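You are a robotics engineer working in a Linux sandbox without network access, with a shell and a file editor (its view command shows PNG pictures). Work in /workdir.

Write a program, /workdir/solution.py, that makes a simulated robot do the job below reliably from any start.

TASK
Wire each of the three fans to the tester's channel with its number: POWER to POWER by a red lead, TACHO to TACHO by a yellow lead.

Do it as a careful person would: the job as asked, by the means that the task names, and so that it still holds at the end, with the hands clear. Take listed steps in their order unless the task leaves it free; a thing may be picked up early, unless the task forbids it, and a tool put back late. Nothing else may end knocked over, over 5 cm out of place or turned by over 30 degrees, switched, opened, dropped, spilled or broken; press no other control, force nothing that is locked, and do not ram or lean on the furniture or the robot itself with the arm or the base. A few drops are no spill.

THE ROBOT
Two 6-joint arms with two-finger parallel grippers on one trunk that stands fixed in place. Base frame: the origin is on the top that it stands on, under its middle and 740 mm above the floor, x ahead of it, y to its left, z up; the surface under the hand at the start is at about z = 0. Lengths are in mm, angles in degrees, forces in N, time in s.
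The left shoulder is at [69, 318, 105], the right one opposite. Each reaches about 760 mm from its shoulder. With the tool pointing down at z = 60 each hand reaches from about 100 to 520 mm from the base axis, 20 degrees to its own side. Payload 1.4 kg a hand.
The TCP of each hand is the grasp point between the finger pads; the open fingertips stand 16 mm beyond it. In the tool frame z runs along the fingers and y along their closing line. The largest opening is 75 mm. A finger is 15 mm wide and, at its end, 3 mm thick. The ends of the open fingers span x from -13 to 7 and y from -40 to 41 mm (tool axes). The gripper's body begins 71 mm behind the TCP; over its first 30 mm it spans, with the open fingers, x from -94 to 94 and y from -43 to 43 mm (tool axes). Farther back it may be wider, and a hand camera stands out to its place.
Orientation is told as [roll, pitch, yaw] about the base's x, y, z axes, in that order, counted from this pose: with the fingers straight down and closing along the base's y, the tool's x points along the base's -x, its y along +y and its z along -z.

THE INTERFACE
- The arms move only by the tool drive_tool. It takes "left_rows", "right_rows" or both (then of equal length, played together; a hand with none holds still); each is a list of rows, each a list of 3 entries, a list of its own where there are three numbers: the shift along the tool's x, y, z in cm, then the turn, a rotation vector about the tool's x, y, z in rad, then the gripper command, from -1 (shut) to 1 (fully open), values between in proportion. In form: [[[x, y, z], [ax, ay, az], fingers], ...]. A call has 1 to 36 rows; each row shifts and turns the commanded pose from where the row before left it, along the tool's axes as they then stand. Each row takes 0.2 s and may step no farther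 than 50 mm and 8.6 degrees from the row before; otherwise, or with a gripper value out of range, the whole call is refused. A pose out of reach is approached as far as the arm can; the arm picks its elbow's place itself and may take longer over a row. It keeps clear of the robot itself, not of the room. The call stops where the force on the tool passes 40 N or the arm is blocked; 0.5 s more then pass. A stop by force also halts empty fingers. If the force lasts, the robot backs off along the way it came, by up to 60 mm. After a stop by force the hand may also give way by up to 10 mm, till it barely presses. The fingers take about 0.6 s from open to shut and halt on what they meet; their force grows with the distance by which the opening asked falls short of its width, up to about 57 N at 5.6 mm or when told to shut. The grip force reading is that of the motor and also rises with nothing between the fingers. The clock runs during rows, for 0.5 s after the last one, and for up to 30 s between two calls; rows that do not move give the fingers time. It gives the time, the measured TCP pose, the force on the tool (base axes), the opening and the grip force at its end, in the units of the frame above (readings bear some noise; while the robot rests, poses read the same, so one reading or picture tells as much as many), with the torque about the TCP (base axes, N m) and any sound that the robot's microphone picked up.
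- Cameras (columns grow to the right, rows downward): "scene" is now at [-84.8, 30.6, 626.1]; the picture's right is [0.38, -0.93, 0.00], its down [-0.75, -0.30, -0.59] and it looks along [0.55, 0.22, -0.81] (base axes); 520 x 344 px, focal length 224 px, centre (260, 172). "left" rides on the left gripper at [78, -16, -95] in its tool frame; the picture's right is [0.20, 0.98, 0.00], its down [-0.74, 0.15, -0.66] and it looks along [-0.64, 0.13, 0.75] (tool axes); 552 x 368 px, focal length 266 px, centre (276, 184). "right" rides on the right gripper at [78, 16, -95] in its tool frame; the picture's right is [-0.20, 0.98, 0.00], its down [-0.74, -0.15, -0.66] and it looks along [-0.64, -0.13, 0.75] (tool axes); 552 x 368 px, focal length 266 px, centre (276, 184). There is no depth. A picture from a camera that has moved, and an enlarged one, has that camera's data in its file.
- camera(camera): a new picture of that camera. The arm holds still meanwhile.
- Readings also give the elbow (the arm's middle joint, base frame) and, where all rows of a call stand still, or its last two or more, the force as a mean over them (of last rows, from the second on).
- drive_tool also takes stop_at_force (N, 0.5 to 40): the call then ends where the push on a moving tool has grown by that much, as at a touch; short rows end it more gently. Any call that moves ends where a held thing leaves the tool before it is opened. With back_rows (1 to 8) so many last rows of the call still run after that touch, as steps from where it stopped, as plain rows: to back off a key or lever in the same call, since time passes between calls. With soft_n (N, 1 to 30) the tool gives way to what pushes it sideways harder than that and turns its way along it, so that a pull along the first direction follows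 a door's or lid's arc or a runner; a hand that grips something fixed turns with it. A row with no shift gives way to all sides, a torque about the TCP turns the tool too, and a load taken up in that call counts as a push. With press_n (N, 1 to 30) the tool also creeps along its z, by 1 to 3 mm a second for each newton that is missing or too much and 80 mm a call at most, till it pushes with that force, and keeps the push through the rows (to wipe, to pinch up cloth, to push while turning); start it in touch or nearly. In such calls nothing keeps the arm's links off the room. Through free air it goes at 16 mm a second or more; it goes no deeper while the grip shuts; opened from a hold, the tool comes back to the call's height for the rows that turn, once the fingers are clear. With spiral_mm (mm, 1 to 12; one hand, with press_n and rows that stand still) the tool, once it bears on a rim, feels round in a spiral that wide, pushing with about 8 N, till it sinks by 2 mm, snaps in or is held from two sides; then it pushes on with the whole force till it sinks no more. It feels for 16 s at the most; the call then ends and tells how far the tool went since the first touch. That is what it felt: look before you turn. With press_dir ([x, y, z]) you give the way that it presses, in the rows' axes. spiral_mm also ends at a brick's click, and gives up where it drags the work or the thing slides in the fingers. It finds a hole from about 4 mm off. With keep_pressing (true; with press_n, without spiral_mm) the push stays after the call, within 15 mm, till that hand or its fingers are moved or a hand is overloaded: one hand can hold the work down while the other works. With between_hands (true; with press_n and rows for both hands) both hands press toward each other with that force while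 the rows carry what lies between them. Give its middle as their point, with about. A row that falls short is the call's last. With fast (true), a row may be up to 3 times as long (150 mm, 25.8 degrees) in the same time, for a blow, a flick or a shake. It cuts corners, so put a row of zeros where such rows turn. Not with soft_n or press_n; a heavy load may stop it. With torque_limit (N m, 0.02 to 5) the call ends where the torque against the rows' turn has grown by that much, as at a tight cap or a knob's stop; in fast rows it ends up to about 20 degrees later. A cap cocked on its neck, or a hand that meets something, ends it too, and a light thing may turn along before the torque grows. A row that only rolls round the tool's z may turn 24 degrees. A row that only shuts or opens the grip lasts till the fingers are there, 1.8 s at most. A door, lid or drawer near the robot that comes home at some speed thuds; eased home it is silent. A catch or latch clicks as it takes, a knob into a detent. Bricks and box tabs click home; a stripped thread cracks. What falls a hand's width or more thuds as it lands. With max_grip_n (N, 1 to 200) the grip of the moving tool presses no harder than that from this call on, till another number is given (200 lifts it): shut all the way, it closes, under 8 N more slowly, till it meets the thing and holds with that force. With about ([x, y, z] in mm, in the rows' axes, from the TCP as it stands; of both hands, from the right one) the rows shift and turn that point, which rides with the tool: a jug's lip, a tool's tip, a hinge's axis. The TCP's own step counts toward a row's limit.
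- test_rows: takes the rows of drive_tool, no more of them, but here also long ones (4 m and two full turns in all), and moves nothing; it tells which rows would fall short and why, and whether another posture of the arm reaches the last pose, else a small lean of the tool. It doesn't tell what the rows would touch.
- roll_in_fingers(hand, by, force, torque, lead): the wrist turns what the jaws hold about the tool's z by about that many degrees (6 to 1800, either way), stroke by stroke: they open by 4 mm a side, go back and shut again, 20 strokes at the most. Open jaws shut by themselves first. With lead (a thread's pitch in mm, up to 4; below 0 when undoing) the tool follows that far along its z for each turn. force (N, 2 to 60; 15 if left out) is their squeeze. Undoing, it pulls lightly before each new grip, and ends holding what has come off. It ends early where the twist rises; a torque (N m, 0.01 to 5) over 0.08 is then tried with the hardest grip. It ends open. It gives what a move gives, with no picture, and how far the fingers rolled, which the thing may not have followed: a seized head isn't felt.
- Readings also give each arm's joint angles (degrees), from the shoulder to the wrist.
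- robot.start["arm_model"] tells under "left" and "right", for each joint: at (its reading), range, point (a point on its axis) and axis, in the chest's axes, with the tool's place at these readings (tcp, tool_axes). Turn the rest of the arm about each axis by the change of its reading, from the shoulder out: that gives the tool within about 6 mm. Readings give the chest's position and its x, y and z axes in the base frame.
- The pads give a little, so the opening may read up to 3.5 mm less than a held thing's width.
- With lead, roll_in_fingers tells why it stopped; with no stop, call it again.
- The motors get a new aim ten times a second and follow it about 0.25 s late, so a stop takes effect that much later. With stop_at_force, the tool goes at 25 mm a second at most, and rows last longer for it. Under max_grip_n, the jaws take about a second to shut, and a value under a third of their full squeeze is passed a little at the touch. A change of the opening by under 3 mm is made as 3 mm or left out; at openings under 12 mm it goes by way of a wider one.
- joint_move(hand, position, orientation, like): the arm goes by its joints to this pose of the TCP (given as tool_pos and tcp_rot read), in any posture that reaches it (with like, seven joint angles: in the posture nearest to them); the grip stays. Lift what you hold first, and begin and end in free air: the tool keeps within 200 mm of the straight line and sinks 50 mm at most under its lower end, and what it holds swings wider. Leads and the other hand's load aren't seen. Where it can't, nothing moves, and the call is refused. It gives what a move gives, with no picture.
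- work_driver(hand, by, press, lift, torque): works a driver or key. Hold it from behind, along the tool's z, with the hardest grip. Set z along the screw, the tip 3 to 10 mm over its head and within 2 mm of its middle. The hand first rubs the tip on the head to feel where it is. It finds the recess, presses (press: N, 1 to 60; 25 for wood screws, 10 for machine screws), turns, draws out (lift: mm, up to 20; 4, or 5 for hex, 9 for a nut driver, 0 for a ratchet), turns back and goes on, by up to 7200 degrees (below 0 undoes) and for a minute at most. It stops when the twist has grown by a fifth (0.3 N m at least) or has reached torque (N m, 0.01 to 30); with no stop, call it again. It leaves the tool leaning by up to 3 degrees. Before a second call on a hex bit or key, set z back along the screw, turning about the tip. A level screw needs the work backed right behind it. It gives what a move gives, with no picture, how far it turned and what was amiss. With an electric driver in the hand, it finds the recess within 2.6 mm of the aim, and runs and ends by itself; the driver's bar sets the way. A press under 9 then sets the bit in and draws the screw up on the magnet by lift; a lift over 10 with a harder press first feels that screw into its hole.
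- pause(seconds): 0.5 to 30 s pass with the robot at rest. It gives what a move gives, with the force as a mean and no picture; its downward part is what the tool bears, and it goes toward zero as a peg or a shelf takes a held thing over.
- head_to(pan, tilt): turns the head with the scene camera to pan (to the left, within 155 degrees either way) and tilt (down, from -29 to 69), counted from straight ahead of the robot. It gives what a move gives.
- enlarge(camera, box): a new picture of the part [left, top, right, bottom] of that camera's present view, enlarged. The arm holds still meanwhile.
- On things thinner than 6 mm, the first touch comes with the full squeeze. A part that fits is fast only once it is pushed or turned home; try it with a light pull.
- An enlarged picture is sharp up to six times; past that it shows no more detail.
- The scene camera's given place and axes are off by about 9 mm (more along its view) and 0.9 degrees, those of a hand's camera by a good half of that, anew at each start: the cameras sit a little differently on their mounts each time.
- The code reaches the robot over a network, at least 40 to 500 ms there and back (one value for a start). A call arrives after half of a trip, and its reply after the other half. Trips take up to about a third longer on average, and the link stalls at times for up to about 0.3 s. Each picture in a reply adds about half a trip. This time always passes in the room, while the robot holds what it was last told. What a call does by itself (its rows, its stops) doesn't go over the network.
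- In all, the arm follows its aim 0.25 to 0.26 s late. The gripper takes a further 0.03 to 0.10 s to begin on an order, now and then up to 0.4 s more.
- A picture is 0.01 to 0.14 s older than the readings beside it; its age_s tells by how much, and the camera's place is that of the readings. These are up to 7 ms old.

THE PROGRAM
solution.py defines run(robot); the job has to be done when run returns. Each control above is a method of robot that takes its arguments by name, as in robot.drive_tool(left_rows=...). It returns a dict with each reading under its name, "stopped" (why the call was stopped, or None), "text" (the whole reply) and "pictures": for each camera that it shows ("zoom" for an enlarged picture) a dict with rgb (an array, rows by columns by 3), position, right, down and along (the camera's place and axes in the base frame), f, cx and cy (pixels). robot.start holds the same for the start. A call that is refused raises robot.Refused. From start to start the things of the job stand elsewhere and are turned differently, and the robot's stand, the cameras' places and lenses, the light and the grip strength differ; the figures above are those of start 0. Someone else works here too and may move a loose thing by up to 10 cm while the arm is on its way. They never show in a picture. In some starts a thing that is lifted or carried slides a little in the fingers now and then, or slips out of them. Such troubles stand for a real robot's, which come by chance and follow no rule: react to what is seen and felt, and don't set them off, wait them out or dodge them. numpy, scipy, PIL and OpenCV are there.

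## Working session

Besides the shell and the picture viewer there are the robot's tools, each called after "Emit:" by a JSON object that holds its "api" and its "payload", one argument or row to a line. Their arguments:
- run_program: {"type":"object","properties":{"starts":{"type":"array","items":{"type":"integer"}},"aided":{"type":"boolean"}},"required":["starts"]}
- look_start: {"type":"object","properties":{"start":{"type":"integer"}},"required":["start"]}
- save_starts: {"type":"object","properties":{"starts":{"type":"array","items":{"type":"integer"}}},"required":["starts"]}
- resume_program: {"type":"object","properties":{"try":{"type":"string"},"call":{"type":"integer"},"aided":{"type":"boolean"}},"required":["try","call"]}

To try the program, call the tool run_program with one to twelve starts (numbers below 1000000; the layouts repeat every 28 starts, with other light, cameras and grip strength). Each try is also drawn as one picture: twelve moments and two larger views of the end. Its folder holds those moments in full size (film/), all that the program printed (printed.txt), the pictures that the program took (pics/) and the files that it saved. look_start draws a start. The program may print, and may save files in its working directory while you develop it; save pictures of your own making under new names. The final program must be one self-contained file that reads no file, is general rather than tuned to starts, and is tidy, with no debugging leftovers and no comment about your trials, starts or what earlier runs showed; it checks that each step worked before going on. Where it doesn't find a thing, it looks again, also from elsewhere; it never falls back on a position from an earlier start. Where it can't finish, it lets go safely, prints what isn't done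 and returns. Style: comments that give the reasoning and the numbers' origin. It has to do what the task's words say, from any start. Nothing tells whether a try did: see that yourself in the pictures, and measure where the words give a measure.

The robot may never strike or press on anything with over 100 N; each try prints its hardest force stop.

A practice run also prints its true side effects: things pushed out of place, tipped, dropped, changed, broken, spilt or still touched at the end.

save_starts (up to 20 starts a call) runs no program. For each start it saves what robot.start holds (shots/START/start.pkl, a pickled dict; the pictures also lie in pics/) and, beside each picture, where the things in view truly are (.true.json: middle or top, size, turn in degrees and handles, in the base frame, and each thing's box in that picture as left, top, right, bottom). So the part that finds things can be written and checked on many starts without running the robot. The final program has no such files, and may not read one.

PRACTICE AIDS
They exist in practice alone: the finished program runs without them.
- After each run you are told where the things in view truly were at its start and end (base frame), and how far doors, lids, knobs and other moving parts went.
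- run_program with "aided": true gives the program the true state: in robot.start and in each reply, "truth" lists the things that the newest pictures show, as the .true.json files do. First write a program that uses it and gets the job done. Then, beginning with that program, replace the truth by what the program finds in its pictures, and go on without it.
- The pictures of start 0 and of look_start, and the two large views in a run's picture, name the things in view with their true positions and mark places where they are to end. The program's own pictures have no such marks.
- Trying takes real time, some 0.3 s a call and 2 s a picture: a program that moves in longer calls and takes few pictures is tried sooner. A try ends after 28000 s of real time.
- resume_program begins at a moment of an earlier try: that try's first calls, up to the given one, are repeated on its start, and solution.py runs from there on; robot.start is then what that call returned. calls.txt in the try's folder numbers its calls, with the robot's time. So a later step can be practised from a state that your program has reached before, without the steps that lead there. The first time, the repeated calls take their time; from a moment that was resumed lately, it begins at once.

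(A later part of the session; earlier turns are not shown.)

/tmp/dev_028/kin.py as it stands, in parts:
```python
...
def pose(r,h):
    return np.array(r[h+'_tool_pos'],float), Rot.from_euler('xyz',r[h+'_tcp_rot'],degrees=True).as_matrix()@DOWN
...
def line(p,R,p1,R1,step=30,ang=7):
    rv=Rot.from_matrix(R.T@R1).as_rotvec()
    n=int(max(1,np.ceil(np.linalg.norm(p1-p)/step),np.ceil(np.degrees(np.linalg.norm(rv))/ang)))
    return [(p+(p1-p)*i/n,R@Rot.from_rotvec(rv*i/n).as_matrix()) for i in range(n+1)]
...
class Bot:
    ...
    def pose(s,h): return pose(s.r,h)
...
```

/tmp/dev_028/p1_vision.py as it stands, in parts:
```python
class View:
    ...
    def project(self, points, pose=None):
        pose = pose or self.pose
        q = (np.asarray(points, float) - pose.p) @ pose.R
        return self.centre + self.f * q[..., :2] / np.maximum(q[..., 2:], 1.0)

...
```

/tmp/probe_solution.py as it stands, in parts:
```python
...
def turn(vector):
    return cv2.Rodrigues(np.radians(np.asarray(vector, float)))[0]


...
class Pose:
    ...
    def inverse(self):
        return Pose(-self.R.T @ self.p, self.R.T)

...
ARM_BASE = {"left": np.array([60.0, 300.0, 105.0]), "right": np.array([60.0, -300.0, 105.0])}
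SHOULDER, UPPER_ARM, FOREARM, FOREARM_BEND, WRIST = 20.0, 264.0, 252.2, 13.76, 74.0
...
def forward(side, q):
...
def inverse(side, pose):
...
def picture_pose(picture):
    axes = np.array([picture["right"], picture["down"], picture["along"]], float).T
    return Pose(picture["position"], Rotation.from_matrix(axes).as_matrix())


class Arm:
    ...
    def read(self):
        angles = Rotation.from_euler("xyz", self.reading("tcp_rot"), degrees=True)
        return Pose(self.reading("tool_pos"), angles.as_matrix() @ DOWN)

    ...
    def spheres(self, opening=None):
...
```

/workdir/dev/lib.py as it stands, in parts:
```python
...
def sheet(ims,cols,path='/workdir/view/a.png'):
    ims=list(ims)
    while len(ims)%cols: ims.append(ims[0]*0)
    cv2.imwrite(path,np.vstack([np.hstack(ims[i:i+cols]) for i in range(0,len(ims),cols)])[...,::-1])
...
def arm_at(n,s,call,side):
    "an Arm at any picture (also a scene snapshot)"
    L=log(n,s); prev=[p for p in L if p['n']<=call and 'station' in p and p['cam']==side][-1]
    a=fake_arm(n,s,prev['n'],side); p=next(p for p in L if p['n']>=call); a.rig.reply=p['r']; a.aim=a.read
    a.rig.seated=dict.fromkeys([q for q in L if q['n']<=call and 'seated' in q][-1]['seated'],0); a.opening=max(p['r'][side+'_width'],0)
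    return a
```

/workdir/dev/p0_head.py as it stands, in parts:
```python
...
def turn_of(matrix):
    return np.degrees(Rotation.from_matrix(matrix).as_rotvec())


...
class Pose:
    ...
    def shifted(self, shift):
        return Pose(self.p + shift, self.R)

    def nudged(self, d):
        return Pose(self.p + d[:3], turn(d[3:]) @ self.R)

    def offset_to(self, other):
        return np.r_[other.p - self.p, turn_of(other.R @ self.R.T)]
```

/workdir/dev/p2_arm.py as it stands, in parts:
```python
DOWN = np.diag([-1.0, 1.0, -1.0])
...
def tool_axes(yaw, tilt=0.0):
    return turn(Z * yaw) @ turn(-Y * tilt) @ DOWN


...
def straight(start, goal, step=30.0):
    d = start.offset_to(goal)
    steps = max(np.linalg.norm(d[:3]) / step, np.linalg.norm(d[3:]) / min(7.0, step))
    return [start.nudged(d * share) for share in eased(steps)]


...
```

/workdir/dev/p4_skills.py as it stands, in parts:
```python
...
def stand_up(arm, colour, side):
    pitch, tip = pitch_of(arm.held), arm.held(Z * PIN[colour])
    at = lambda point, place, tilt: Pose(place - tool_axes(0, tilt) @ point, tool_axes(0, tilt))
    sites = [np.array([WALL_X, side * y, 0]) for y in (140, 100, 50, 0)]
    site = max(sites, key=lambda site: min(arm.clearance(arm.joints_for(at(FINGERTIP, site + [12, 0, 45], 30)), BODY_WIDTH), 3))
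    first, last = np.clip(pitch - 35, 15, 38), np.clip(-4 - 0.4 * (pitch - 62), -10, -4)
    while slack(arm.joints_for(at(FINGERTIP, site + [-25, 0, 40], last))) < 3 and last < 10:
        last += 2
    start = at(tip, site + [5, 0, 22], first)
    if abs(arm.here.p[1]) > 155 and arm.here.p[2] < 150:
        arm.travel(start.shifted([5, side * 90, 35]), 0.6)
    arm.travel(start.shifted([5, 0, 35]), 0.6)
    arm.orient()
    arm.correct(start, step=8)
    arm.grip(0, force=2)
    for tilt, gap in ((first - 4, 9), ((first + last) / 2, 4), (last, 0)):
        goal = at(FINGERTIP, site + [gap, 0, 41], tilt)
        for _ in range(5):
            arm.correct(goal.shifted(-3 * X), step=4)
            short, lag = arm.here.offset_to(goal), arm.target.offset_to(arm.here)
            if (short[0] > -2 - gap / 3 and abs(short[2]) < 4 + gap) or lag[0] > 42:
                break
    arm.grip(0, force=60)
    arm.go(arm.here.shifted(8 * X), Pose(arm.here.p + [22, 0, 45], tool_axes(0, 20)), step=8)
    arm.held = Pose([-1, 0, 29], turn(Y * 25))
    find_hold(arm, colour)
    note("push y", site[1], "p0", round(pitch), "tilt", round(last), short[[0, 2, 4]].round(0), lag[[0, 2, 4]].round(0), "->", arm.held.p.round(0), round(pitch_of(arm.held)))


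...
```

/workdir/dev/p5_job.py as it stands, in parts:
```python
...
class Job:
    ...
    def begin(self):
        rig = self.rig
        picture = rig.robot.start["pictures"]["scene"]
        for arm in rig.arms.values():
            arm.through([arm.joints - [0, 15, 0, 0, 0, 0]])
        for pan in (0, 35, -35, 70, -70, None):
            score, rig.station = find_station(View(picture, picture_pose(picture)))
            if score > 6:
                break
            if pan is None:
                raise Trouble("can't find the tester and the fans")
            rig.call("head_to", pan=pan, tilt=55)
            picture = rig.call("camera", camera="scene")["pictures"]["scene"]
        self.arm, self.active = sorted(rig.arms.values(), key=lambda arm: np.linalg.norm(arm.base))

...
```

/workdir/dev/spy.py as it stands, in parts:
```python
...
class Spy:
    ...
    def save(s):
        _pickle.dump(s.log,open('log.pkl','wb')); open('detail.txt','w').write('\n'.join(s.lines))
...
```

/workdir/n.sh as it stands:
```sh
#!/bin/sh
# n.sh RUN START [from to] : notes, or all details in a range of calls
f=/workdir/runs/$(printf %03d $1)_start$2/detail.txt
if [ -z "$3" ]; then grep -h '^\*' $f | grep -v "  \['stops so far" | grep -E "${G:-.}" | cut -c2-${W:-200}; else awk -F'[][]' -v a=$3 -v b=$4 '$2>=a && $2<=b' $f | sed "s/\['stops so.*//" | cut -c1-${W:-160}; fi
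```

Emit:
{"api": "run_program", "payload": {
  "starts": [0,3,8],
  "aided": true
}}

```text
start 0: the program ran to its end; ended at 100 s after 500 calls; force stops 0; side effects: none; picture: runs/032_start0/film.png
truly, at the start (base frame, mm): red test lead middle [261.0, 489.0, 3.0]; red plug middle [183.0, 420.0, 7.0], turned -115.0 degrees; red plug middle [223.0, 393.0, 7.0], turned -114.0 degrees; red test lead middle [355.0, -164.0, 3.0]; red plug middle [345.0, -62.0, 7.0], turned -94.0 degrees; red plug middle [393.0, -68.0, 7.0], turned -81.0 degrees; red test lead middle [441.0, 520.0, 4.0]; red plug middle [475.0, 422.0, 7.0], turned -154.0 degrees; red plug middle [517.0, 450.0, 7.0], turned -96.0 degrees; yellow test lead middle [178.0, -107.0, 3.0]; yellow plug middle [184.0, -2.0, 7.0], turned -105.0 degrees; yellow plug middle [230.0, -16.0, 7.0], turned -113.0 degrees; yellow test lead middle [424.0, 562.0, 4.0]; yellow plug middle [364.0, 476.0, 7.0], turned -108.0 degrees; yellow plug middle [412.0, 455.0, 7.0], turned -38.0 degrees; yellow test lead middle [468.0, -138.0, 3.0]
truly, at the end (base frame, mm): red test lead middle [261.0, 489.0, 3.0]; red plug middle [183.0, 420.0, 7.0], turned -115.0 degrees; red plug middle [223.0, 393.0, 7.0], turned -114.0 degrees; red test lead middle [355.0, -164.0, 3.0]; red plug middle [345.0, -62.0, 7.0], turned -94.0 degrees; red plug middle [393.0, -68.0, 7.0], turned -81.0 degrees; red test lead middle [441.0, 520.0, 4.0]; red plug middle [475.0, 422.0, 7.0], turned -154.0 degrees; red plug middle [517.0, 450.0, 7.0], turned -96.0 degrees; yellow test lead middle [178.0, -107.0, 3.0]; yellow plug middle [184.0, -2.0, 7.0], turned -105.0 degrees; yellow plug middle [230.0, -16.0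, 7.0], turned -113.0 degrees; yellow test lead middle [424.0, 562.0, 4.0]; yellow plug middle [364.0, 476.0, 7.0], turned -108.0 degrees; yellow plug middle [412.0, 455.0, 7.0], turned -38.0 degrees; yellow test lead middle [468.0, -138.0, 3.0]
right hand would fall short: row 1, 2, 3, 4, 5, 6, 7, 8, 9, 10, 11, 12, 13, 14, 15, 16, 17, 18, 19, 20, 21, 22, 23, 24, 25, 26 (row 1: the arm would meet the robot's body; short by 64.0 mm and 16.0 degrees; no clear posture reaches the last pose from here) 

left hand would fall short: row 30 (row 30: the arm would meet the robot's body; short by 5.0 mm and 0.0 degrees; no clear posture reaches the last pose from here; it does with the tool turned by [-4.0, 15.0, -1.0] degrees about the base axes) 

left hand would fall short: row 33, 34, 35 (row 33: the arm would meet the robot's body; short by 6.0 mm and 0.0 degrees; no clear posture reaches the last pose from here; it does with the tool turned by [-4.0, 14.0, 0.0] degrees about the base axes) 

left hand would fall short: row 31 (row 31: the arm would meet the robot's body; short by 8.0 mm and 0.0 degrees; no clear posture reaches the last pose from here; it does with the tool turned by [-6.0, 12.0, 8.0] degrees about the base axes)

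start 3: the program ran to its end; ended at 78 s after 500 calls; force stops 0; side effects: none; picture: runs/032_start3/film.png
truly, at the start (base frame, mm): red test lead middle [216.0, 22.0, 3.0]; red plug middle [198.0, -80.0, 7.0], turned -76.0 degrees; red plug middle [246.0, -77.0, 7.0], turned -76.0 degrees; red test lead middle [371.0, -676.0, 3.0]; red plug middle [373.0, -573.0, 7.0], turned -101.0 degrees; red plug middle [420.0, -585.0, 7.0], turned -88.0 degrees; red test lead middle [587.0, -13.0, 3.0]; yellow test lead middle [237.0, -688.0, 3.0]; yellow plug middle [225.0, -584.0, 7.0], turned -95.0 degrees; yellow plug middle [273.0, -590.0, 7.0], turned -103.0 degrees; yellow test lead middle [377.0, -16.0, 3.0]; yellow plug middle [301.0, -89.0, 7.0], turned -117.0 degrees; yellow plug middle [341.0, -115.0, 7.0], turned -133.0 degrees; yellow test lead middle [505.0, -668.0, 3.0]; yellow plug middle [463.0, -571.0, 7.0], turned -78.0 degrees; yellow plug middle [510.0, -563.0, 7.0], turned -86.0 degrees
truly, at the end (base frame, mm): red test lead middle [216.0, 22.0, 3.0]; red plug middle [198.0, -80.0, 7.0], turned -76.0 degrees; red plug middle [246.0, -77.0, 7.0], turned -76.0 degrees; red test lead middle [371.0, -676.0, 3.0]; red plug middle [373.0, -573.0, 7.0], turned -101.0 degrees; red plug middle [420.0, -585.0, 7.0], turned -88.0 degrees; red test lead middle [587.0, -13.0, 3.0]; yellow test lead middle [237.0, -688.0, 3.0]; yellow plug middle [225.0, -584.0, 7.0], turned -95.0 degrees; yellow plug middle [273.0, -590.0, 7.0], turned -103.0 degrees; yellow test lead middle [377.0, -16.0, 3.0]; yellow plug middle [301.0, -89.0, 7.0], turned -117.0 degrees; yellow plug middle [341.0, -115.0, 7.0], turned -133.0 degrees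; yellow test lead middle [505.0, -668.0, 3.0]; yellow plug middle [463.0, -571.0, 7.0], turned -78.0 degrees; yellow plug middle [510.0, -563.0, 7.0], turned -86.0 degrees
left hand would fall short: row 28, 29, 30, 31, 32, 33, 34, 35 (row 28: the arm would meet the robot's body; short by 9.0 mm and 0.0 degrees; no clear posture reaches the last pose from here; it does with the tool turned by [-11.0, 27.0, 4.0] degrees about the base axes) 

left hand would fall short: row 29, 30, 31, 32, 33, 34, 35 (row 29: the arm would meet the robot's body; short by 6.0 mm and 0.0 degrees; no clear posture reaches the last pose from here) 

right hand would fall short: row 1, 2, 3, 4, 5, 6, 7, 8, 9, 10, 11, 12, 13, 14, 15, 16, 17, 18, 19, 20, 21, 22, 23, 24, 25 (row 1: the arm would meet the robot's body; short by 360.0 mm and 95.0 degrees; another posture of the arm reaches the last pose) 

left hand would fall short: row 24, 25, 26, 27, 28, 29, 30, 31, 32 (row 24: the arm would meet the robot's body; short by 8.0 mm and 0.0 degrees; no clear posture reaches the last pose from here)

start 8: the program ran to its end; ended at 38 s after 500 calls; force stops 0; side effects: none; picture: runs/032_start8/film.png
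truly, at the start (base frame, mm): red test lead middle [91.0, 84.0, 4.0]; red plug middle [112.0, -21.0, 7.0], turned -168.0 degrees; red plug middle [151.0, 4.0, 7.0], turned -106.0 degrees; red test lead middle [577.0, -378.0, 3.0]; red plug middle [488.0, -326.0, 7.0], turned -40.0 degrees; red plug middle [521.0, -291.0, 7.0], turned 45.0 degrees; red test lead middle [184.0, 164.0, 3.0]; red plug middle [273.0, 111.0, 7.0], turned -7.0 degrees; red plug middle [287.0, 157.0, 7.0], turned -6.0 degrees; yellow test lead middle [526.0, -496.0, 3.0]; yellow plug middle [452.0, -422.0, 7.0], turned -56.0 degrees; yellow test lead middle [152.0, 58.0, 3.0]; yellow plug middle [241.0, 1.0, 7.0], turned -23.0 degrees; yellow plug middle [257.0, 47.0, 7.0], turned -25.0 degrees; yellow test lead middle [745.0, -421.0, 3.0]; yellow plug middle [680.0, -338.0, 7.0], turned -64.0 degrees
truly, at the end (base frame, mm): red test lead middle [91.0, 84.0, 4.0]; red plug middle [112.0, -21.0, 7.0], turned -168.0 degrees; red plug middle [151.0, 4.0, 7.0], turned -106.0 degrees; red test lead middle [577.0, -378.0, 3.0]; red plug middle [488.0, -326.0, 7.0], turned -40.0 degrees; red plug middle [521.0, -291.0, 7.0], turned 45.0 degrees; red test lead middle [184.0, 164.0, 3.0]; red plug middle [273.0, 111.0, 7.0], turned -7.0 degrees; red plug middle [287.0, 157.0, 7.0], turned -6.0 degrees; yellow test lead middle [526.0, -496.0, 3.0]; yellow plug middle [452.0, -422.0, 7.0], turned -56.0 degrees; yellow test lead middle [152.0, 58.0, 3.0]; yellow plug middle [241.0, 1.0, 7.0], turned -23.0 degrees; yellow plug middle [257.0, 47.0, 7.0], turned -25.0 degrees; yellow test lead middle [745.0, -421.0, 3.0]; yellow plug middle [680.0, -338.0, 7.0], turned -64.0 degrees
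right hand would fall short: row 31, 32, 33, 34 (row 31: the arm would meet the robot's body; short by 3.0 mm and 0.0 degrees; no clear posture reaches the last pose from here) 

left hand would fall short: row 1, 2, 3, 4, 5, 6, 7, 8, 9, 10, 11, 12, 13, 14, 15, 16, 17, 18, 19, 20, 21, 22, 23, 24, 25, 26, 27, 28 (row 1: the arm would meet the robot's body; short by 74.0 mm and 18.0 degrees; no clear posture reaches the last pose from here) 

right hand would fall short: row 27, 28, 29, 30, 31, 32, 33, 34, 35 (row 27: the arm would meet the robot's body; short by 8.0 mm and 0.0 degrees; no clear posture reaches the last pose from here) 

right hand would fall short: row 32, 33, 34, 35 (row 32: the arm would meet the robot's body; short by 9.0 mm and 0.0 degrees; no clear posture reaches the last pose from here)
```

```bash
cd /workdir/dev; cat > /tmp/fit.py <<'E'
exec(open('/workdir/dev/lib.py').read())
import re
D=[]
for f in glob.glob('/workdir/runs/032_start*/probe.pkl'): D+=pickle.load(open(f,'rb'))
arms={'left':arm_at(30,12,300,'left'),'right':arm_at(30,7,300,'right')}
for s,a in arms.items():
    a.errors*=0; a.held=None; a.mount=Pose([78,-16 if s=='left' else 16,-95],a.mount.R)
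B=[];FREE=[]
for side,kind,op,poses,text in D:
    m=re.search(r"\(row (\d+): the arm would meet the robot's body; short by (\S+) mm",text)
    if m and int(m.group(1))>1:
        k=int(m.group(1))-1; a,b=Pose(*poses[k-1]),Pose(*poses[k])
        if np.linalg.norm(a.p-b.p)<7.5: B.append((side,kind,op,Pose((a.p+b.p)/2,a.R)))
    elif 'short' not in text: FREE.append((side,kind,op,Pose(*poses[-1])))
print(len(D),len(B),len(FREE))
def postclear(side,op,pose,posts=None):
    a=arms[side]; q=inverse(side,pose); sp=a.spheres(op); P=pose(sp[:,:3]); posts=a.rig.posts if posts is None else posts
    d=np.linalg.norm(P[:,None,:2]-posts[:,:2],axis=2)-posts[:,2]; d=np.maximum(d,P[:,None,2]-posts[:,3])-sp[:,3:]
    i,j=np.unravel_index(d.argmin(),d.shape); return d.min(),i,j,P[i]
if __name__=='__main__':
  for kind in ('base','trunk'):
    R=[(postclear(s,op,p),s,op,p) for s,k,op,p in B if k==kind]
    c=np.array([r[0][0] for r in R]); print(kind,len(c),np.percentile(c,[0,5,25,50,75,90,95,100]).round())
    for i in sorted({r[0][1] for r in R}):
        cc=np.array([r[0][0] for r in R if r[0][1]==i]); print('  sphere',i,arms['left'].spheres(30)[i],len(cc),np.percentile(cc,[0,25,50,75,100]).round())
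    c=np.array([postclear(s,op,p)[0] for s,k,op,p in FREE if k==kind]); print(' free',len(c),np.percentile(c,[0,5,25,50]).round() if len(c) else '')
E
python3 /tmp/fit.py
```

```text
1500 867 383
base 699 [-56.  -9.   3.  13.  23.  33.  41.  67.]
  sphere 0 [ 5. 17. 14.  2.] 7 [11. 17. 30. 34. 37.]
  sphere 4 [ -3.  27. -42.  10.] 18 [-7. 13. 19. 29. 60.]
  sphere 5 [-45.  27. -42.  10.] 9 [-22.  11.  27.  47.  52.]
  sphere 6 [ -8.  29. -72.  18.] 39 [ 3. 22. 30. 33. 56.]
  sphere 7 [-44.  29. -72.  18.] 5 [13. 24. 25. 28. 29.]
  sphere 8 [-80.  29. -72.  18.] 3 [30. 36. 41. 45. 48.]
  sphere 9 [  5. -17.  14.   2.] 13 [13. 21. 30. 31. 37.]
  sphere 11 [  0. -20. -15.   7.] 1 [7. 7. 7. 7. 7.]
  sphere 13 [ -3. -27. -42.  10.] 21 [-19.   8.  17.  23.  64.]
  sphere 14 [-45. -27. -42.  10.] 7 [-9.  3. 11. 18. 45.]
  sphere 15 [ -8. -29. -72.  18.] 64 [-8. 18. 26. 32. 64.]
  sphere 16 [-44. -29. -72.  18.] 12 [ 8. 21. 26. 31. 36.]
  sphere 17 [-80. -29. -72.  18.] 3 [ 6. 10. 15. 25. 35.]
  sphere 18 [ -44.    0. -120.   35.] 5 [-56.  -9.   1.   3.   5.]
  sphere 19 [ -44.    0. -166.   40.] 32 [-28.  -1.  10.  26.  58.]
  sphere 20 [  85.  -16. -104.   18.] 459 [-18.   1.   8.  16.  67.]
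  sphere 21 [  45.  -16. -112.    8.] 1 [17. 17. 17. 17. 17.]
 free 330 [-12.  -1.  20.  37.]
trunk 168 [-51. -48. -37. -19.  -3.  15.  21.  34.]
  sphere 4 [ -3.  27. -42.  10.] 6 [-42. -31. -17.  -0.   2.]
  sphere 5 [-45.  27. -42.  10.] 4 [-43. -35. -26. -18. -16.]
  sphere 6 [ -8.  29. -72.  18.] 20 [-41. -28. -19. -10.  22.]
  sphere 7 [-44.  29. -72.  18.] 8 [-43. -35. -18.  -7.  15.]
  sphere 8 [-80.  29. -72.  18.] 21 [-49. -39. -25.  -7.  15.]
  sphere 10 [-11. -17.   8.   2.] 1 [-26. -26. -26. -26. -26.]
  sphere 13 [ -3. -27. -42.  10.] 5 [-19.  -6.  -1.  -1.  27.]
  sphere 14 [-45. -27. -42.  10.] 5 [-40. -10.  -5.  -0.   0.]
  sphere 15 [ -8. -29. -72.  18.] 20 [-41.  -8.  -1.  16.  27.]
  sphere 16 [-44. -29. -72.  18.] 26 [-50. -42. -35.   4.  27.]
  sphere 17 [-80. -29. -72.  18.] 19 [-51. -44. -32. -16.  10.]
  sphere 19 [ -44.    0. -166.   40.] 13 [-50. -44. -41. -11.  -2.]
  sphere 20 [  85.  -16. -104.   18.] 17 [-40. -32.  -4.   9.  34.]
  sphere 21 [  45.  -16. -112.    8.] 3 [-33. -32. -32. -25. -18.]
 free 53 [-50. -48. -44. -38.]
```

```bash
cd /workdir; ls runs/030_start11/film | head -20; python3 -c "
from PIL import Image
import glob
f=sorted(glob.glob('runs/030_start11/film/*'))
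ims=[Image.open(x) for x in (f[0],f[5],f[-2],f[-1])]; print([i.size for i in ims])
W=Image.new('RGB',(1500,1000))
for k,i in enumerate(ims): W.paste(i.resize((750,500)),(k%2*750,k//2*500))
W.save('view/a.png')"
```

```text
00_0s.png
01_46s.png
02_89s.png
03_136s.png
04_206s.png
05_288s.png
06_363s.png
07_512s.png
08_707s.png
09_875s.png
10_1024s.png
11_1157s.png
[(640, 400), (640, 400), (640, 400), (640, 400)]
```

View /workdir/view/a.png

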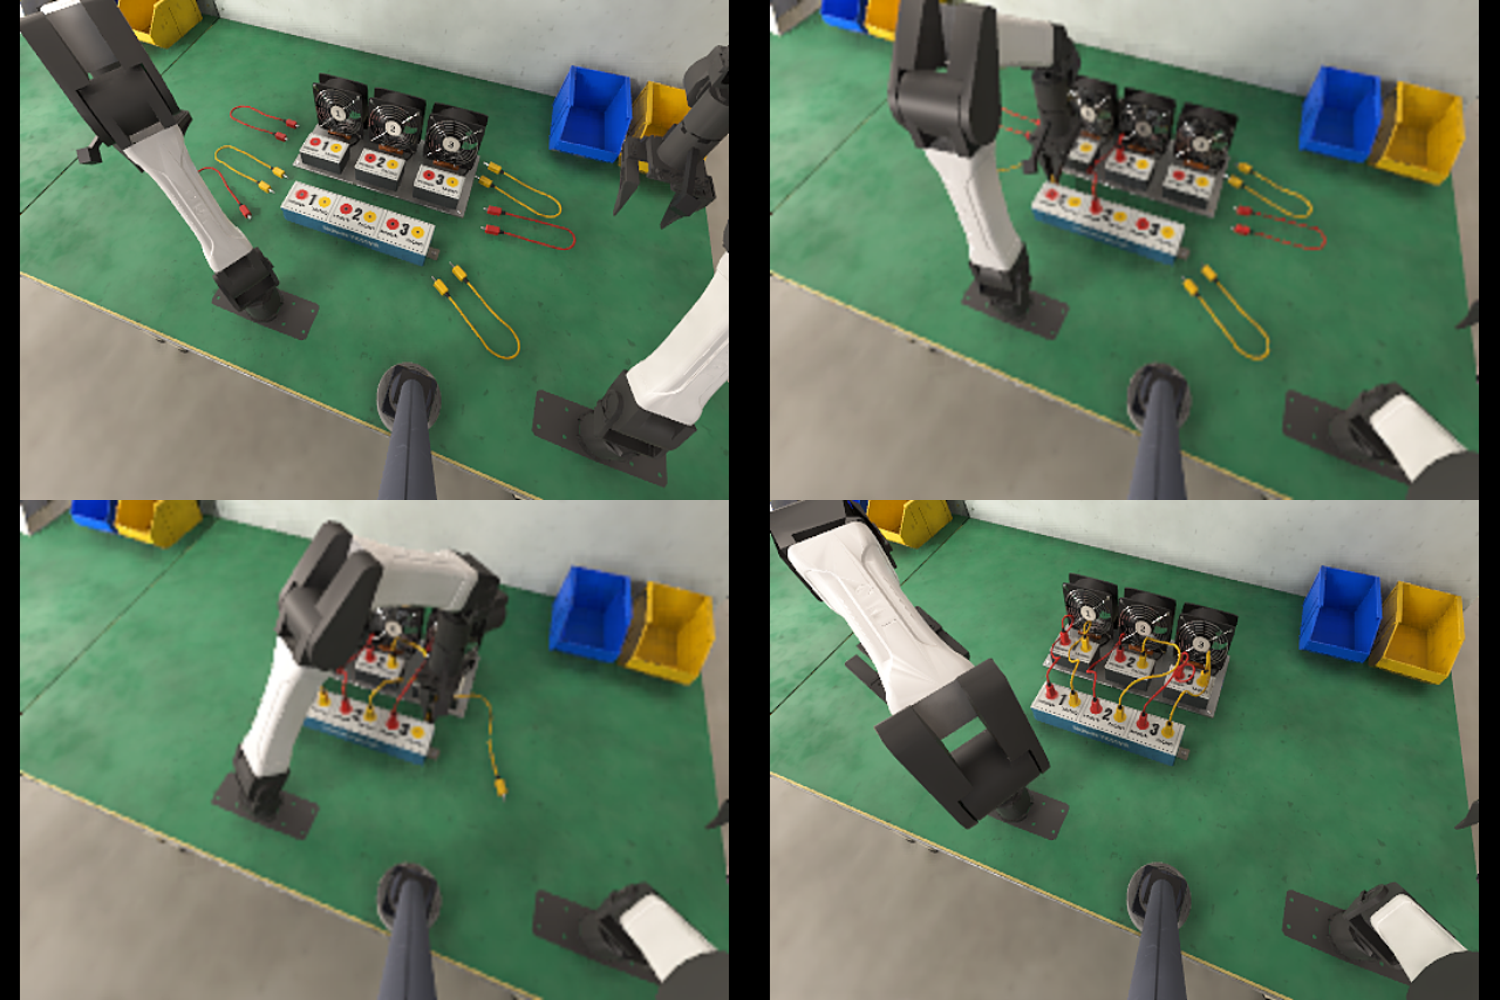

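```bash
cd /workdir/dev; cat > /tmp/m.py <<'E'
exec(open('/tmp/fit.py').read().replace("__name__=='__main__'","0"))
import json
j=json.load(open('/workdir/start0/pics/000_scene.json')); print(j)
im=cv2.imread('/workdir/start0/pics/000_scene.png')[...,::-1].copy()
st=pickle.load(open(glob.glob('/workdir/shots/11/start.pkl')[0],'rb')); p=st['pictures']['scene']; v=View(p,picture_pose(p)); im=cv2.resize(p['rgb'],None,fx=2,fy=2)
for c,r in (([0,0],35),([60,300],50),([60,-300],50)):
  for z in (0,100):
    cv2.polylines(im,[(v.project(np.r_[c,z]+SPOKES*r)*2).astype('i4')],True,(255,255,0),1)
# trunk boundary: closest approach of sphere surfaces
plot=np.full((im.shape[0],600,3),255,'u1')
for side,kind,op,pose in B:
    if kind!='trunk': continue
    a=arms[side]; sp=a.spheres(op); P=pose(sp[:,:3]); i=(np.linalg.norm(P[:,:2],axis=1)-sp[:,3]).argmin()
    cv2.circle(plot,(int(300-P[i,1]*2.5),int(340-P[i,0]*2.5)),int(sp[i,3]*2.5),(int(min(255,P[i,2]*.7)),0,int(max(0,255-P[i,2]*.7))),1)
cv2.circle(plot,(300,340),87,(0,200,0),2)
sheet([np.hstack([im,plot])],1)
E
python3 /tmp/m.py
```

```text
1500 867 383
{'position': [-84.8, 30.6, 626.1], 'right': [0.3764, -0.9264, 0.0], 'down': [-0.7459, -0.3031, -0.5932], 'along': [0.5495, 0.2233, -0.8051], 'f': 224.0, 'cx': 260.0, 'cy': 172.0, 'age_s': 0.05}
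```

View /workdir/view/a.png

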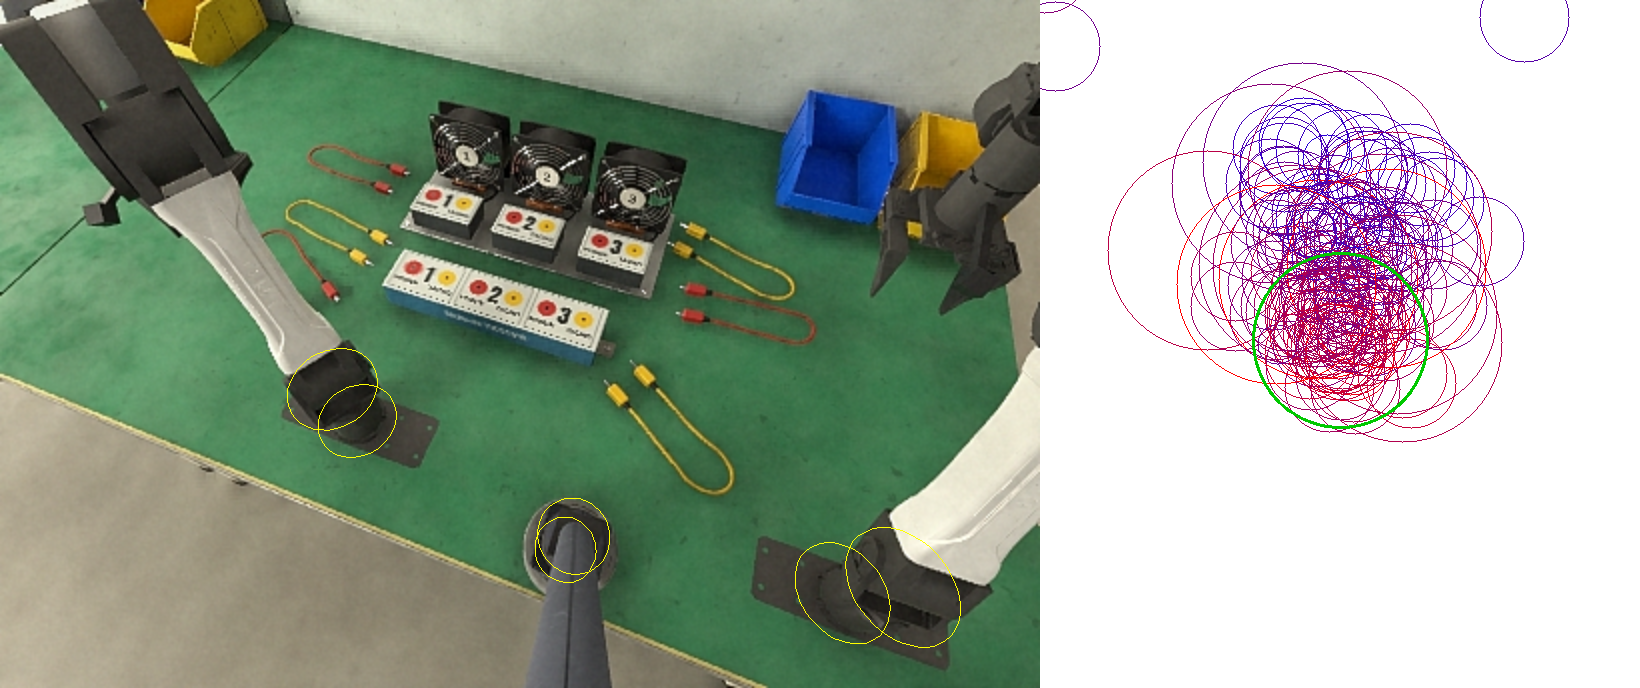

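```bash
cd /workdir/dev; cat > /tmp/m2.py <<'E'
exec(open('/tmp/fit.py').read().replace("__name__=='__main__'","0"))
from scipy.optimize import least_squares
def seg(P,a,b):
    d=b-a; t=np.clip(((P-a)*d).sum(-1,keepdims=True)/(d*d).sum(-1,keepdims=True),0,1); return np.linalg.norm(P-a-t*d,axis=-1)
def prep(L):
    P=[];R=[];SH=[];EL=[];BA=[]
    for side,kind,op,pose in L:
        a=arms[side]; sp=a.spheres(op); q=inverse(side,pose); j=forward(side,q)[1]
        P.append(pose(sp[:,:3])); R.append(sp[:,3]); SH.append(ARM_BASE[side]+turn(Z*q[0])@X*SHOULDER); EL.append(j[0]); BA.append(ARM_BASE[side])
    return [np.array(x) for x in (P,R,SH,EL,BA)]
def parts(w,S):
    P,R,SH,EL,BA=S; R=R.copy(); R[:,20]+=w[8]
    e=lambda x:np.asarray(x,float)[...,None,:]
    return np.stack([seg(P,e(BA*[1,1,0]),e(BA*[1,1,0]+Z*w[0]))-w[1]-R, seg(P,e(SH),e(EL))-w[2]-R,
        seg(P,np.zeros(3),Z*w[3])-w[4]-R, seg(P,Z*w[5],np.array([w[6],0,600]))-w[7]-R]).min(2)
S=prep(B); F=prep(FREE)
w0=np.array([100,65,50,60,60,100,-120,30,0.])
f=lambda w:np.r_[parts(w,S).min(0),np.minimum(parts(w,F).min(0),0),(w-w0)/30]
r=least_squares(f,w0,loss='soft_l1',f_scale=5); w=r.x; print(w.round(1))
c=parts(w,S)
for k in range(4):
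    m=c.argmin(0)==k; print(k,m.sum(),np.percentile(c.min(0)[m],[0,5,25,50,75,90,95,100]).round())
print('free',np.percentile(parts(w,F).min(0),[0,5,25]).round())
# which sphere
P,R,SH,EL,BA=S
for i,(side,kind,op,pose) in enumerate(B):
    if c[:,i].min()>17: print(side,kind,op,(pose.p-ARM_BASE[side]*[1,1,0]*(kind=='base')).round(),inverse(side,pose).round(),c[:,i].round())
E
python3 /tmp/m2.py | head -60
```

```text
1500 867 383
[  79.8   78.2   56.2   51.3   62.   203.  -110.5    3.1  -16.8]
0 272 [-25. -17.  -5.   2.   7.  22.  34.  52.]
1 416 [-16. -12.  -5.   2.   6.   9.  11.  41.]
2 108 [-21. -18.  -8.   1.   5.  10.  13.  23.]
3 71 [-15. -11.  -3.   0.   5.   8.  14.  26.]
free [-27.  -8.  -1.]
right base 13 [ 81. -84.  59.] [-69. -10. 135.  73.  -5.  45.] [ 24.  24. 331. 398.]
right base 13 [ 14. 116.  36.] [ 72.   7. 130.  71.  -4.  16.] [ 22.  30.  55. 118.]
right base 30 [159. 183.  22.] [ 57. -34. 163.   6.  13.   4.] [ 34.  51. 126. 183.]
right base 75 [151. 172.  49.] [ 58. -40. 157.  21.  19.  24.] [ 45.  56. 122. 180.]
right base 13 [ 76. 245.  44.] [ 82. -31. 155.  11.  15.   2.] [47. 60. 48. 95.]
left base 40 [186. 120.  54.] [ 40. -44. 157.  24.  16.  25.] [ 18.  29. 333. 378.]
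right base 30 [ 41. 146.  54.] [ 40. -26. 145.  62. -16.  65.] [ 23.  22. 104. 137.]
right base 30 [ 102. -112.   22.] [-78. -14. 146.  52. -17.  41.] [ 29.  34. 350. 406.]
left base 13 [  45. -145.   55.] [-68. -18. 135.  71.  19.  89.] [ 45.  41.  71. 113.]
right base 75 [ 46. 174.  39.] [ 31. -27. 156.  44. -33.  63.] [ 27.  32.  84. 151.]
left base 40 [  61. -131.   49.] [-26.   2. 136.  69.  22. -45.] [ 32.  38. 123. 179.]
right base 40 [160. 182.  46.] [ 44. -42. 162.  10.  -4.  10.] [ 38.  50. 144. 216.]
right base 13 [  99. -115.   26.] [-52. -38. 153.  47.   8.  44.] [ 19.  21. 292. 363.]
right base 30 [110. 224.  64.] [ 66. -42. 157.  13.   2.  -1.] [ 36.  47.  93. 135.]
left trunk 40 [ 52. 113. 110.] [-92.  -4. 113.  77.   0.  -1.] [102.  45.  46.  24.]
right base 30 [177. 155.  40.] [ 47. -40. 160.  14.   9.   6.] [ 28.  46. 157. 209.]
right base 40 [100. 205.  30.] [ 86. -25. 154.  22.  38.  26.] [ 48.  69.  59. 105.]
right base 75 [107. 210.  48.] [ 85. -34. 157.  17.  38.  24.] [ 52.  63.  59. 119.]
right base 40 [  69. -119.   56.] [-45. -17. 135.  72.  26.  75.] [ 29.  29. 341. 404.]
right base 40 [ 96. 230.  54.] [ 58. -38. 158.  12. -18. -14.] [ 37.  51.  81. 131.]
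right base 75 [187.  91.  56.] [ 35. -59. 164.  25.  19.  32.] [ 32.  22. 161. 238.]
right base 40 [131. 204.  41.] [ 68. -33. 156.  15.  20.  14.] [ 45.  60.  96. 149.]
right trunk 30 [156. -91.  16.] [ 57. -31. 159.  14. -16. -20.] [ 22.  45.  83. 148.]
right base 40 [185. -94.  62.] [-52. -42. 155.  33. -41. -40.] [ 19.  26. 337. 388.]
left base 40 [  77. -114.   42.] [-15.  -4. 140.  67.  20. -52.] [ 22.  26. 152. 202.]
right base 30 [ 69. 119.  25.] [ 63. -15. 140.  62. -11. -68.] [ 30.  30.  81. 157.]
left trunk 13 [120.  33.  96.] [-89.  18.  95.  79. -10.  39.] [181. 114.  23.  39.]
left base 40 [ 173. -127.   42.] [-56. -44. 161.  22. -34. -33.] [ 45.  38. 143. 191.]
left base 40 [  73. -108.   38.] [ -51.  -10.  136.   75.  -11. -100.] [ 25.  26.  74. 152.]
right base 75 [ 74. -99.  41.] [-65.   8. 128.  72.  -6.  12.] [ 21.  27. 343. 395.]
right base 40 [ 45. 145.  45.] [ 36.  -1. 137.  64. -24.  39.] [ 36.  41.  99. 167.]
right base 30 [ 49. 129.  34.] [ 80.  11. 126.  71.   4. -21.] [39. 25. 19. 80.]
right base 75 [ 14. 151.  56.] [ 75.  -3. 127.  77. -24. -85.] [31. 34. 39. 92.]
right base 13 [ 24. 135.  65.] [ 57.   9. 124.  78. -14.  16.] [ 43.  47.  90. 156.]
left base 75 [ 97. 134.  28.] [ 73. -25. 147.  55.   4. -87.] [ 19.  30. 338. 413.]
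left trunk 30 [ 61.  92. 101.] [-88.   9. 104.  81.   1.  -3.] [119.  57.  23.  32.]
right base 30 [ 75. -98.  49.] [-71.  11. 127.  75. -13.   4.] [ 26.  19. 342. 402.]
left base 13 [  72. -157.   57.] [-105.  -23.  147.   57.  -27.   65.] [ 34.  35.  40. 112.]
left trunk 40 [ 48.  38. 153.] [-113.  -19.  120.   57.  -45.  -61.] [149. 138.  34.  17.]
right base 30 [ 85. -80.  27.] [-55.  -3. 137.  64.  -1.  29.] [ 18.  35. 315. 366.]
left base 40 [ 126. -207.   33.] [-60. -39. 162.   9.  -6. -19.] [ 49.  50. 101. 177.]
left base 30 [  39. -132.   73.] [-41.   2. 129.  76.  22. -17.] [ 38.  44. 111. 187.]
right base 30 [ 175. -124.   24.] [-59. -18. 148.  34. -42. -48.] [ 42.  56. 363. 441.]
left trunk 40 [ 99.  31. 144.] [-105.  -12.  118.   62.  -53.  -76.] [152. 141.  52.  26.]
left base 75 [  13. -158.   41.] [-56. -19. 143.  61.  12. -74.] [ 19.  27.  64. 112.]
left base 75 [ 142. -197.   41.] [-52. -40. 161.  11.   2.  -4.] [ 32.  50. 105. 191.]
```

```bash
cd /workdir/dev; python3 - <<'E'
s=open('/tmp/m2.py').read()
s=s.replace("np.array([w[6],0,600]))-w[7]-R])","np.array([w[6],0,600]))-w[7]-R, seg(P,e(BA*[1,1,0]-Y*w[9]+Z*w[11]),e(BA*[1,1,0]+Y*w[9]+Z*w[11]))-w[10]-R])")
s=s.replace("-120,30,0.])","-120,30,0.,80,50,0])").replace("range(4)","range(5)")
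s=s.replace("print('free'","""Q=np.array([inverse(b[0],b[3]) for b in B]); 
for k in range(5):
    m=c.argmin(0)==k
print('free'""")
open('/tmp/m3.py','w').write(s)
open('/tmp/m4.py','w').write(s.replace("R[:,20]+=w[8]","R[:,20]+=0"))
E
python3 /tmp/m3.py | head -24; python3 /tmp/m4.py | head -8
```

```text
1500 867 383
[  99.9   67.3   55.7   52.2   61.4  203.4 -110.8    3.   -15.3   72.3   52.6   30.4]
0 55 [-12. -11.  -5.   1.   5.  10.  11.  14.]
1 528 [-17. -12.  -5.   1.   6.  10.  11.  14.]
2 107 [-20. -18.  -8.   1.   5.  10.  13.  23.]
3 71 [-15. -11.  -3.   0.   5.   8.  14.  26.]
4 106 [-26. -16.  -6.   2.   6.  12.  15.  21.]
free [-20.  -9.   1.]
right base 13 [ 81. -84.  59.] [-69. -10. 135.  73.  -5.  45.] [ 34.  25. 332. 397.  18.]
left base 13 [  45. -145.   55.] [-68. -18. 135.  71.  19.  89.] [ 50.  41.  71. 113.  21.]
right base 13 [  99. -115.   26.] [-52. -38. 153.  47.   8.  44.] [ 29.  21. 290. 361.  21.]
left trunk 40 [ 52. 113. 110.] [-92.  -4. 113.  77.   0.  -1.] [98. 44. 46. 24. 74.]
left trunk 13 [120.  33.  96.] [-89.  18.  95.  79. -10.  39.] [188. 113.  23.  39. 144.]
left trunk 30 [ 61.  92. 101.] [-88.   9. 104.  81.   1.  -3.] [128.  56.  23.  32.  85.]
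left base 13 [  72. -157.   57.] [-105.  -23.  147.   57.  -27.   65.] [ 41.  35.  40. 112.  18.]
left trunk 40 [ 48.  38. 153.] [-113.  -19.  120.   57.  -45.  -61.] [150. 139.  34.  17. 149.]
left trunk 40 [ 99.  31. 144.] [-105.  -12.  118.   62.  -53.  -76.] [154. 141.  50.  26. 147.]
1500 867 383
[  93.6   54.8   42.9   54.9   59.5  204.2 -105.1    1.9    0.    72.7   44.3   36.5]
0 52 [-15. -14.  -7.   1.   5.   9.  12.  22.]
1 489 [-19. -13.  -5.   1.   8.  19.  22.  27.]
2 107 [-21. -18.  -8.   1.   6.  10.  13.  23.]
3 70 [-14. -11.  -3.  -0.   5.   9.  13.  28.]
4 149 [-28. -17.  -5.  -1.  10.  18.  20.  28.]
free [-15. -10.   3.]Exception ignored on flushing sys.stdout:
BrokenPipeError: [Errno 32] Broken pipe
```

```bash
cd /workdir/dev; cat > /tmp/m5.py <<'E'
exec(open('/tmp/fit.py').read().replace("__name__=='__main__'","0"))
from scipy.optimize import least_squares
def seg(P,a,b):
    d=b-a; t=np.clip(((P-a)*d).sum(-1,keepdims=True)/(d*d).sum(-1,keepdims=True),0,1); return np.linalg.norm(P-a-t*d,axis=-1)
def prep(L):
    out=[]
    for side,kind,op,pose in L:
        q=inverse(side,pose); j=forward(side,q)[1]
        out.append((pose.p,pose.R,arms[side].spheres(op),ARM_BASE[side]+turn(Z*q[0])@X*SHOULDER,j[0],ARM_BASE[side],1 if side=='left' else -1,turn(Z*q[0])@X))
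    return [np.array(x) for x in zip(*out)]
names='hb rb rup hfoot rfoot zm xm rm Lp rp zp camx camy camz camr railr raily wristr upx'.split()
w0=np.array([100,65,50,52,61,203,-110,3,72,52,30, 85,-16,-104,10,18,29,40,0.])
def parts(w,S,full=False):
    p,Rm,sp,SH,EL,BA,sg,F=S; sp=sp.copy(); W=dict(zip(names,w))
    sp[:,20]=np.c_[0*sg+W['camx'],sg*W['camy'],0*sg+W['camz'],0*sg+W['camr']]
    for i in (6,7,8): sp[:,i,3]=sp[:,i+9,3]=W['railr']; sp[:,i,1]=W['raily']; sp[:,i+9,1]=-W['raily']
    sp[:,19,3]=W['wristr']
    P=p[:,None]+np.einsum('nij,nkj->nki',Rm,sp[...,:3]); R=sp[...,3]
    e=lambda x:np.asarray(x,float)[...,None,:]; B0=BA*[1,1,0]
    c=np.stack([seg(P,e(B0),e(B0+Z*W['hb']))-W['rb']-R, seg(P,e(SH+F*W['upx']),e(EL))-W['rup']-R,
        seg(P,np.zeros(3),Z*W['hfoot'])-W['rfoot']-R, seg(P,Z*W['zm'],np.array([W['xm'],0,600]))-W['rm']-R,
        seg(P,e(B0-Y*W['Lp']+Z*W['zp']),e(B0+Y*W['Lp']+Z*W['zp']))-W['rp']-R])
    return c if full else c.min(2)
S=prep(B); F=prep(FREE)
f=lambda w:np.r_[parts(w,S).min(0),np.minimum(parts(w,F).min(0),0),(w-w0)/10]
r=least_squares(f,w0,loss='soft_l1',f_scale=5); w=r.x; print(dict(zip(names,w.round(0).tolist())))
c=parts(w,S)
for k in range(5):
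    m=c.argmin(0)==k
    if m.any(): print(k,m.sum(),np.percentile(c.min(0)[m],[0,5,25,50,75,90,95,100]).round())
cf=parts(w,S,True).min(0); print(np.bincount(cf.argmin(1)))
for i in np.unique(cf.argmin(1)): m=cf.argmin(1)==i; print(i,m.sum(),np.percentile(cf.min(1)[m],[5,50,95]).round())
print('free',np.percentile(parts(w,F).min(0),[0,5,25]).round())
E
python3 /tmp/m5.py
```

```text
1500 867 383
{'hb': 128.0, 'rb': 49.0, 'rup': 42.0, 'hfoot': 64.0, 'rfoot': 52.0, 'zm': 187.0, 'xm': -69.0, 'rm': -1.0, 'Lp': 75.0, 'rp': 43.0, 'zp': 37.0, 'camx': 79.0, 'camy': -17.0, 'camz': -114.0, 'camr': 14.0, 'railr': 11.0, 'raily': 54.0, 'wristr': 36.0, 'upx': 10.0}
0 54 [-8. -7. -3. -0.  3.  5.  6. 11.]
1 541 [-11.  -7.  -3.   0.   3.   6.   9.  20.]
2 98 [-17. -14.  -6.   1.   5.  11.  15.  25.]
3 79 [-16.  -8.  -4.  -0.   6.  10.  20.  27.]
4 95 [-18. -13.  -4.  -0.   5.  11.  14.  28.]
[ 33   2   6   6  14   7  64  17  13  36   7  15   8  22   8  83  39  16   2   6 451  12]
0 33 [-14.   2.  13.]
1 2 [ 2. 11. 20.]
2 6 [-5. 10. 18.]
3 6 [-12.  -6.  12.]
4 14 [-15.  -5.   7.]
5 7 [-7. -1.  7.]
6 64 [-6. -0. 11.]
7 17 [-5.  1. 12.]
8 13 [-6.  1. 16.]
9 36 [-15.   0.  14.]
10 7 [-1.  4. 13.]
11 15 [-3.  5. 16.]
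12 8 [-8. -1. 12.]
13 22 [-12.  -3.  11.]
14 8 [-12.  -5.  16.]
15 83 [-7.  1. 12.]
16 39 [-8. -2.  8.]
17 16 [-6. -3. 20.]
18 2 [-16. -11.  -5.]
19 6 [-7. -1.  9.]
20 451 [-7.  0.  6.]
21 12 [-2.  4.  8.]
free [-13.  -3.   4.]
```

```bash
cd /workdir/dev; cat >> /tmp/m5.py <<'E'
print('----')
for cam in ((85,-16,-104),(81,-16,-110)):
  for raily in (29,36):
    W=dict(zip(names,w)); W.update(camx=cam[0],camy=cam[1],camz=cam[2],camr=18,railr=18,raily=raily,wristr=40,upx=0,hb=120,rb=55,rup=50,hfoot=60,rfoot=65,zm=150,xm=-90,rm=22,Lp=72,rp=52,zp=35)
    ww=np.array([W[n] for n in names]); c=parts(ww,S); print(cam,raily)
    for k in range(5):
        m=c.argmin(0)==k
        if m.any(): print('  ',k,m.sum(),np.percentile(c.min(0)[m],[0,5,25,50,75,90,95,100]).round())
    ev=[]
    for n,s,call,side in ((30,12,360,'left'),(30,12,375,'left'),(30,12,349,'left'),(30,1,656,'left'),(28,17,332,'right'),(28,6,300,'right')):
        a=arm_at(n,s,call,side); ev.append((side,'',a.opening,a.read))
    print('   events',parts(ww,prep(ev)).min(0).round(),parts(ww,prep(ev)).argmin(0))
E
python3 /tmp/m5.py | sed -n '/----/,$p'; cd ..;  W=330 ./n.sh 30 4 95 96; grep -h "robot's body" runs/028_start*/detail.txt | cut -c1-90 | head -30
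```

```text
----
(85, -16, -104) 29
   0 40 [-20. -17. -13. -11.  -8.  -4.  -0.   6.]
   1 487 [-26. -20. -11.  -6.   2.  12.  15.  20.]
   2 95 [-29. -26. -19.  -7.  -2.   1.   3.   7.]
   3 82 [-39. -33. -22. -13.  -8.  -3.   2.  13.]
   4 163 [-34. -24. -12.  -7.   1.  10.  13.  21.]
   events [ -2.  -4.   0.  -0. -11.  31.] [1 1 1 4 2 4]
(85, -16, -104) 36
   0 42 [-20. -17. -13. -10.  -8.  -2.   3.   9.]
   1 495 [-26. -20. -11.  -6.   2.   8.  10.  20.]
   2 89 [-29. -26. -19. -10.  -5.  -1.   2.   5.]
   3 88 [-35. -32. -24. -17. -13.  -5.   0.   7.]
   4 153 [-34. -24. -12.  -8.  -1.   8.  11.  21.]
   events [ -2.  -4.   0.  -5. -11.  31.] [1 1 1 4 2 4]
(81, -16, -110) 29
   0 43 [-17. -16. -11.  -8.  -4.  -3.  -2.  -2.]
   1 507 [-20. -15.  -7.  -3.   1.  12.  15.  20.]
   2 95 [-28. -25. -18.  -7.  -2.   1.   3.   7.]
   3 82 [-39. -32. -22. -13.  -8.  -3.   0.  13.]
   4 140 [-27. -20. -12.  -7.   4.  11.  13.  21.]
   events [  2.  -1.   5.  -0. -11.  33.] [1 1 1 4 2 4]
(81, -16, -110) 36
   0 45 [-17. -16. -11.  -8.  -4.  -3.  -2.   9.]
   1 513 [-20. -15.  -7.  -4.   0.   8.  10.  20.]
   2 89 [-28. -25. -19. -10.  -5.  -1.   2.   5.]
   3 88 [-35. -31. -23. -17. -13.  -5.   0.   7.]
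   4 132 [-27. -21. -12.  -8.   1.   9.  11.  21.]
   events [  2.  -1.   5.  -5. -11.  33.] [1 1 1 4 2 4]
[95] drive l t214.0 [ 37. 144.  63.] yaw -1 tilt 32 F[3.9, 0.1, 1.5] w13.8   
*[96] drive l t215.2 [ 37. 144.  63.] yaw -1 tilt 32 F[4.1, 0.0, 2.5] w13.8   ["left hand out of reach, approached as far as the arm can=row 3 (row 3: the arm would meet the robot's body; short by 4.0 mm and 1.0 degrees)"]
*[96] CRASH Traceback (most recent call last):
*[17] drive l t45.1 [-118.  191.   61.] yaw 122 tilt -28 F[-0.3, 4.0, 0.5] w40.0   ["left 
*[333] drive r t654.6 [-56. 327.  45.] yaw -30 tilt -28 F[1.4, 1.6, -0.3] w30.0   ["right 
```

```bash
cd /workdir/dev; cat > e23.py <<'E'
def run(robot):
    side='left'; S={'r':robot.start}
    read=lambda:Pose(S['r'][side+'_tool_pos'],Rotation.from_euler("xyz",S['r'][side+'_tcp_rot'],degrees=True).as_matrix()@DOWN)
    def rows(way,name,**k):
        r=robot.drive_tool(left_rows=[[(st.p/10).tolist(),np.radians(turn_of(st.R)).tolist(),1] for st in (a.inverse()@b for a,b in zip(way,way[1:]))],**k)
        t=r['clock']-S['r']['clock']; S['r']=r
        print(name,len(way)-1,'rows',round(t,1),'s; aim',way[-1].p.round(),'read',r['left_tool_pos'],r['stopped'],[l for l in r['text'].split('\n') if 'reach' in l or 'command' in l])
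    a=read(); b=Pose([300,330,150],tool_axes(0,30))
    rows([a]+straight(a,b)+[b]*3,'to b')
    c=b.shifted(-110*X); line=lambda a,b,n:[a.nudged(a.offset_to(b)*s) for s in np.linspace(0,1,n+1)]
    rows(line(b,c,11)+[c]*3,'in')
    rows(line(c,b,11)+[b]*3,'out')
    b2=read(); d=b2.shifted(260*Z)
    rows(line(b2,d,13)+[d]*3,'up')
    e=d.shifted(150*Z)
    rows(line(d,e,10)+[e]*3,'up more')
    rows(line(e,d,10)+[d]*3,'down')
E
cat p0_head.py p2_arm.py e23.py > ../solution.py
```

```text
(no output)
```

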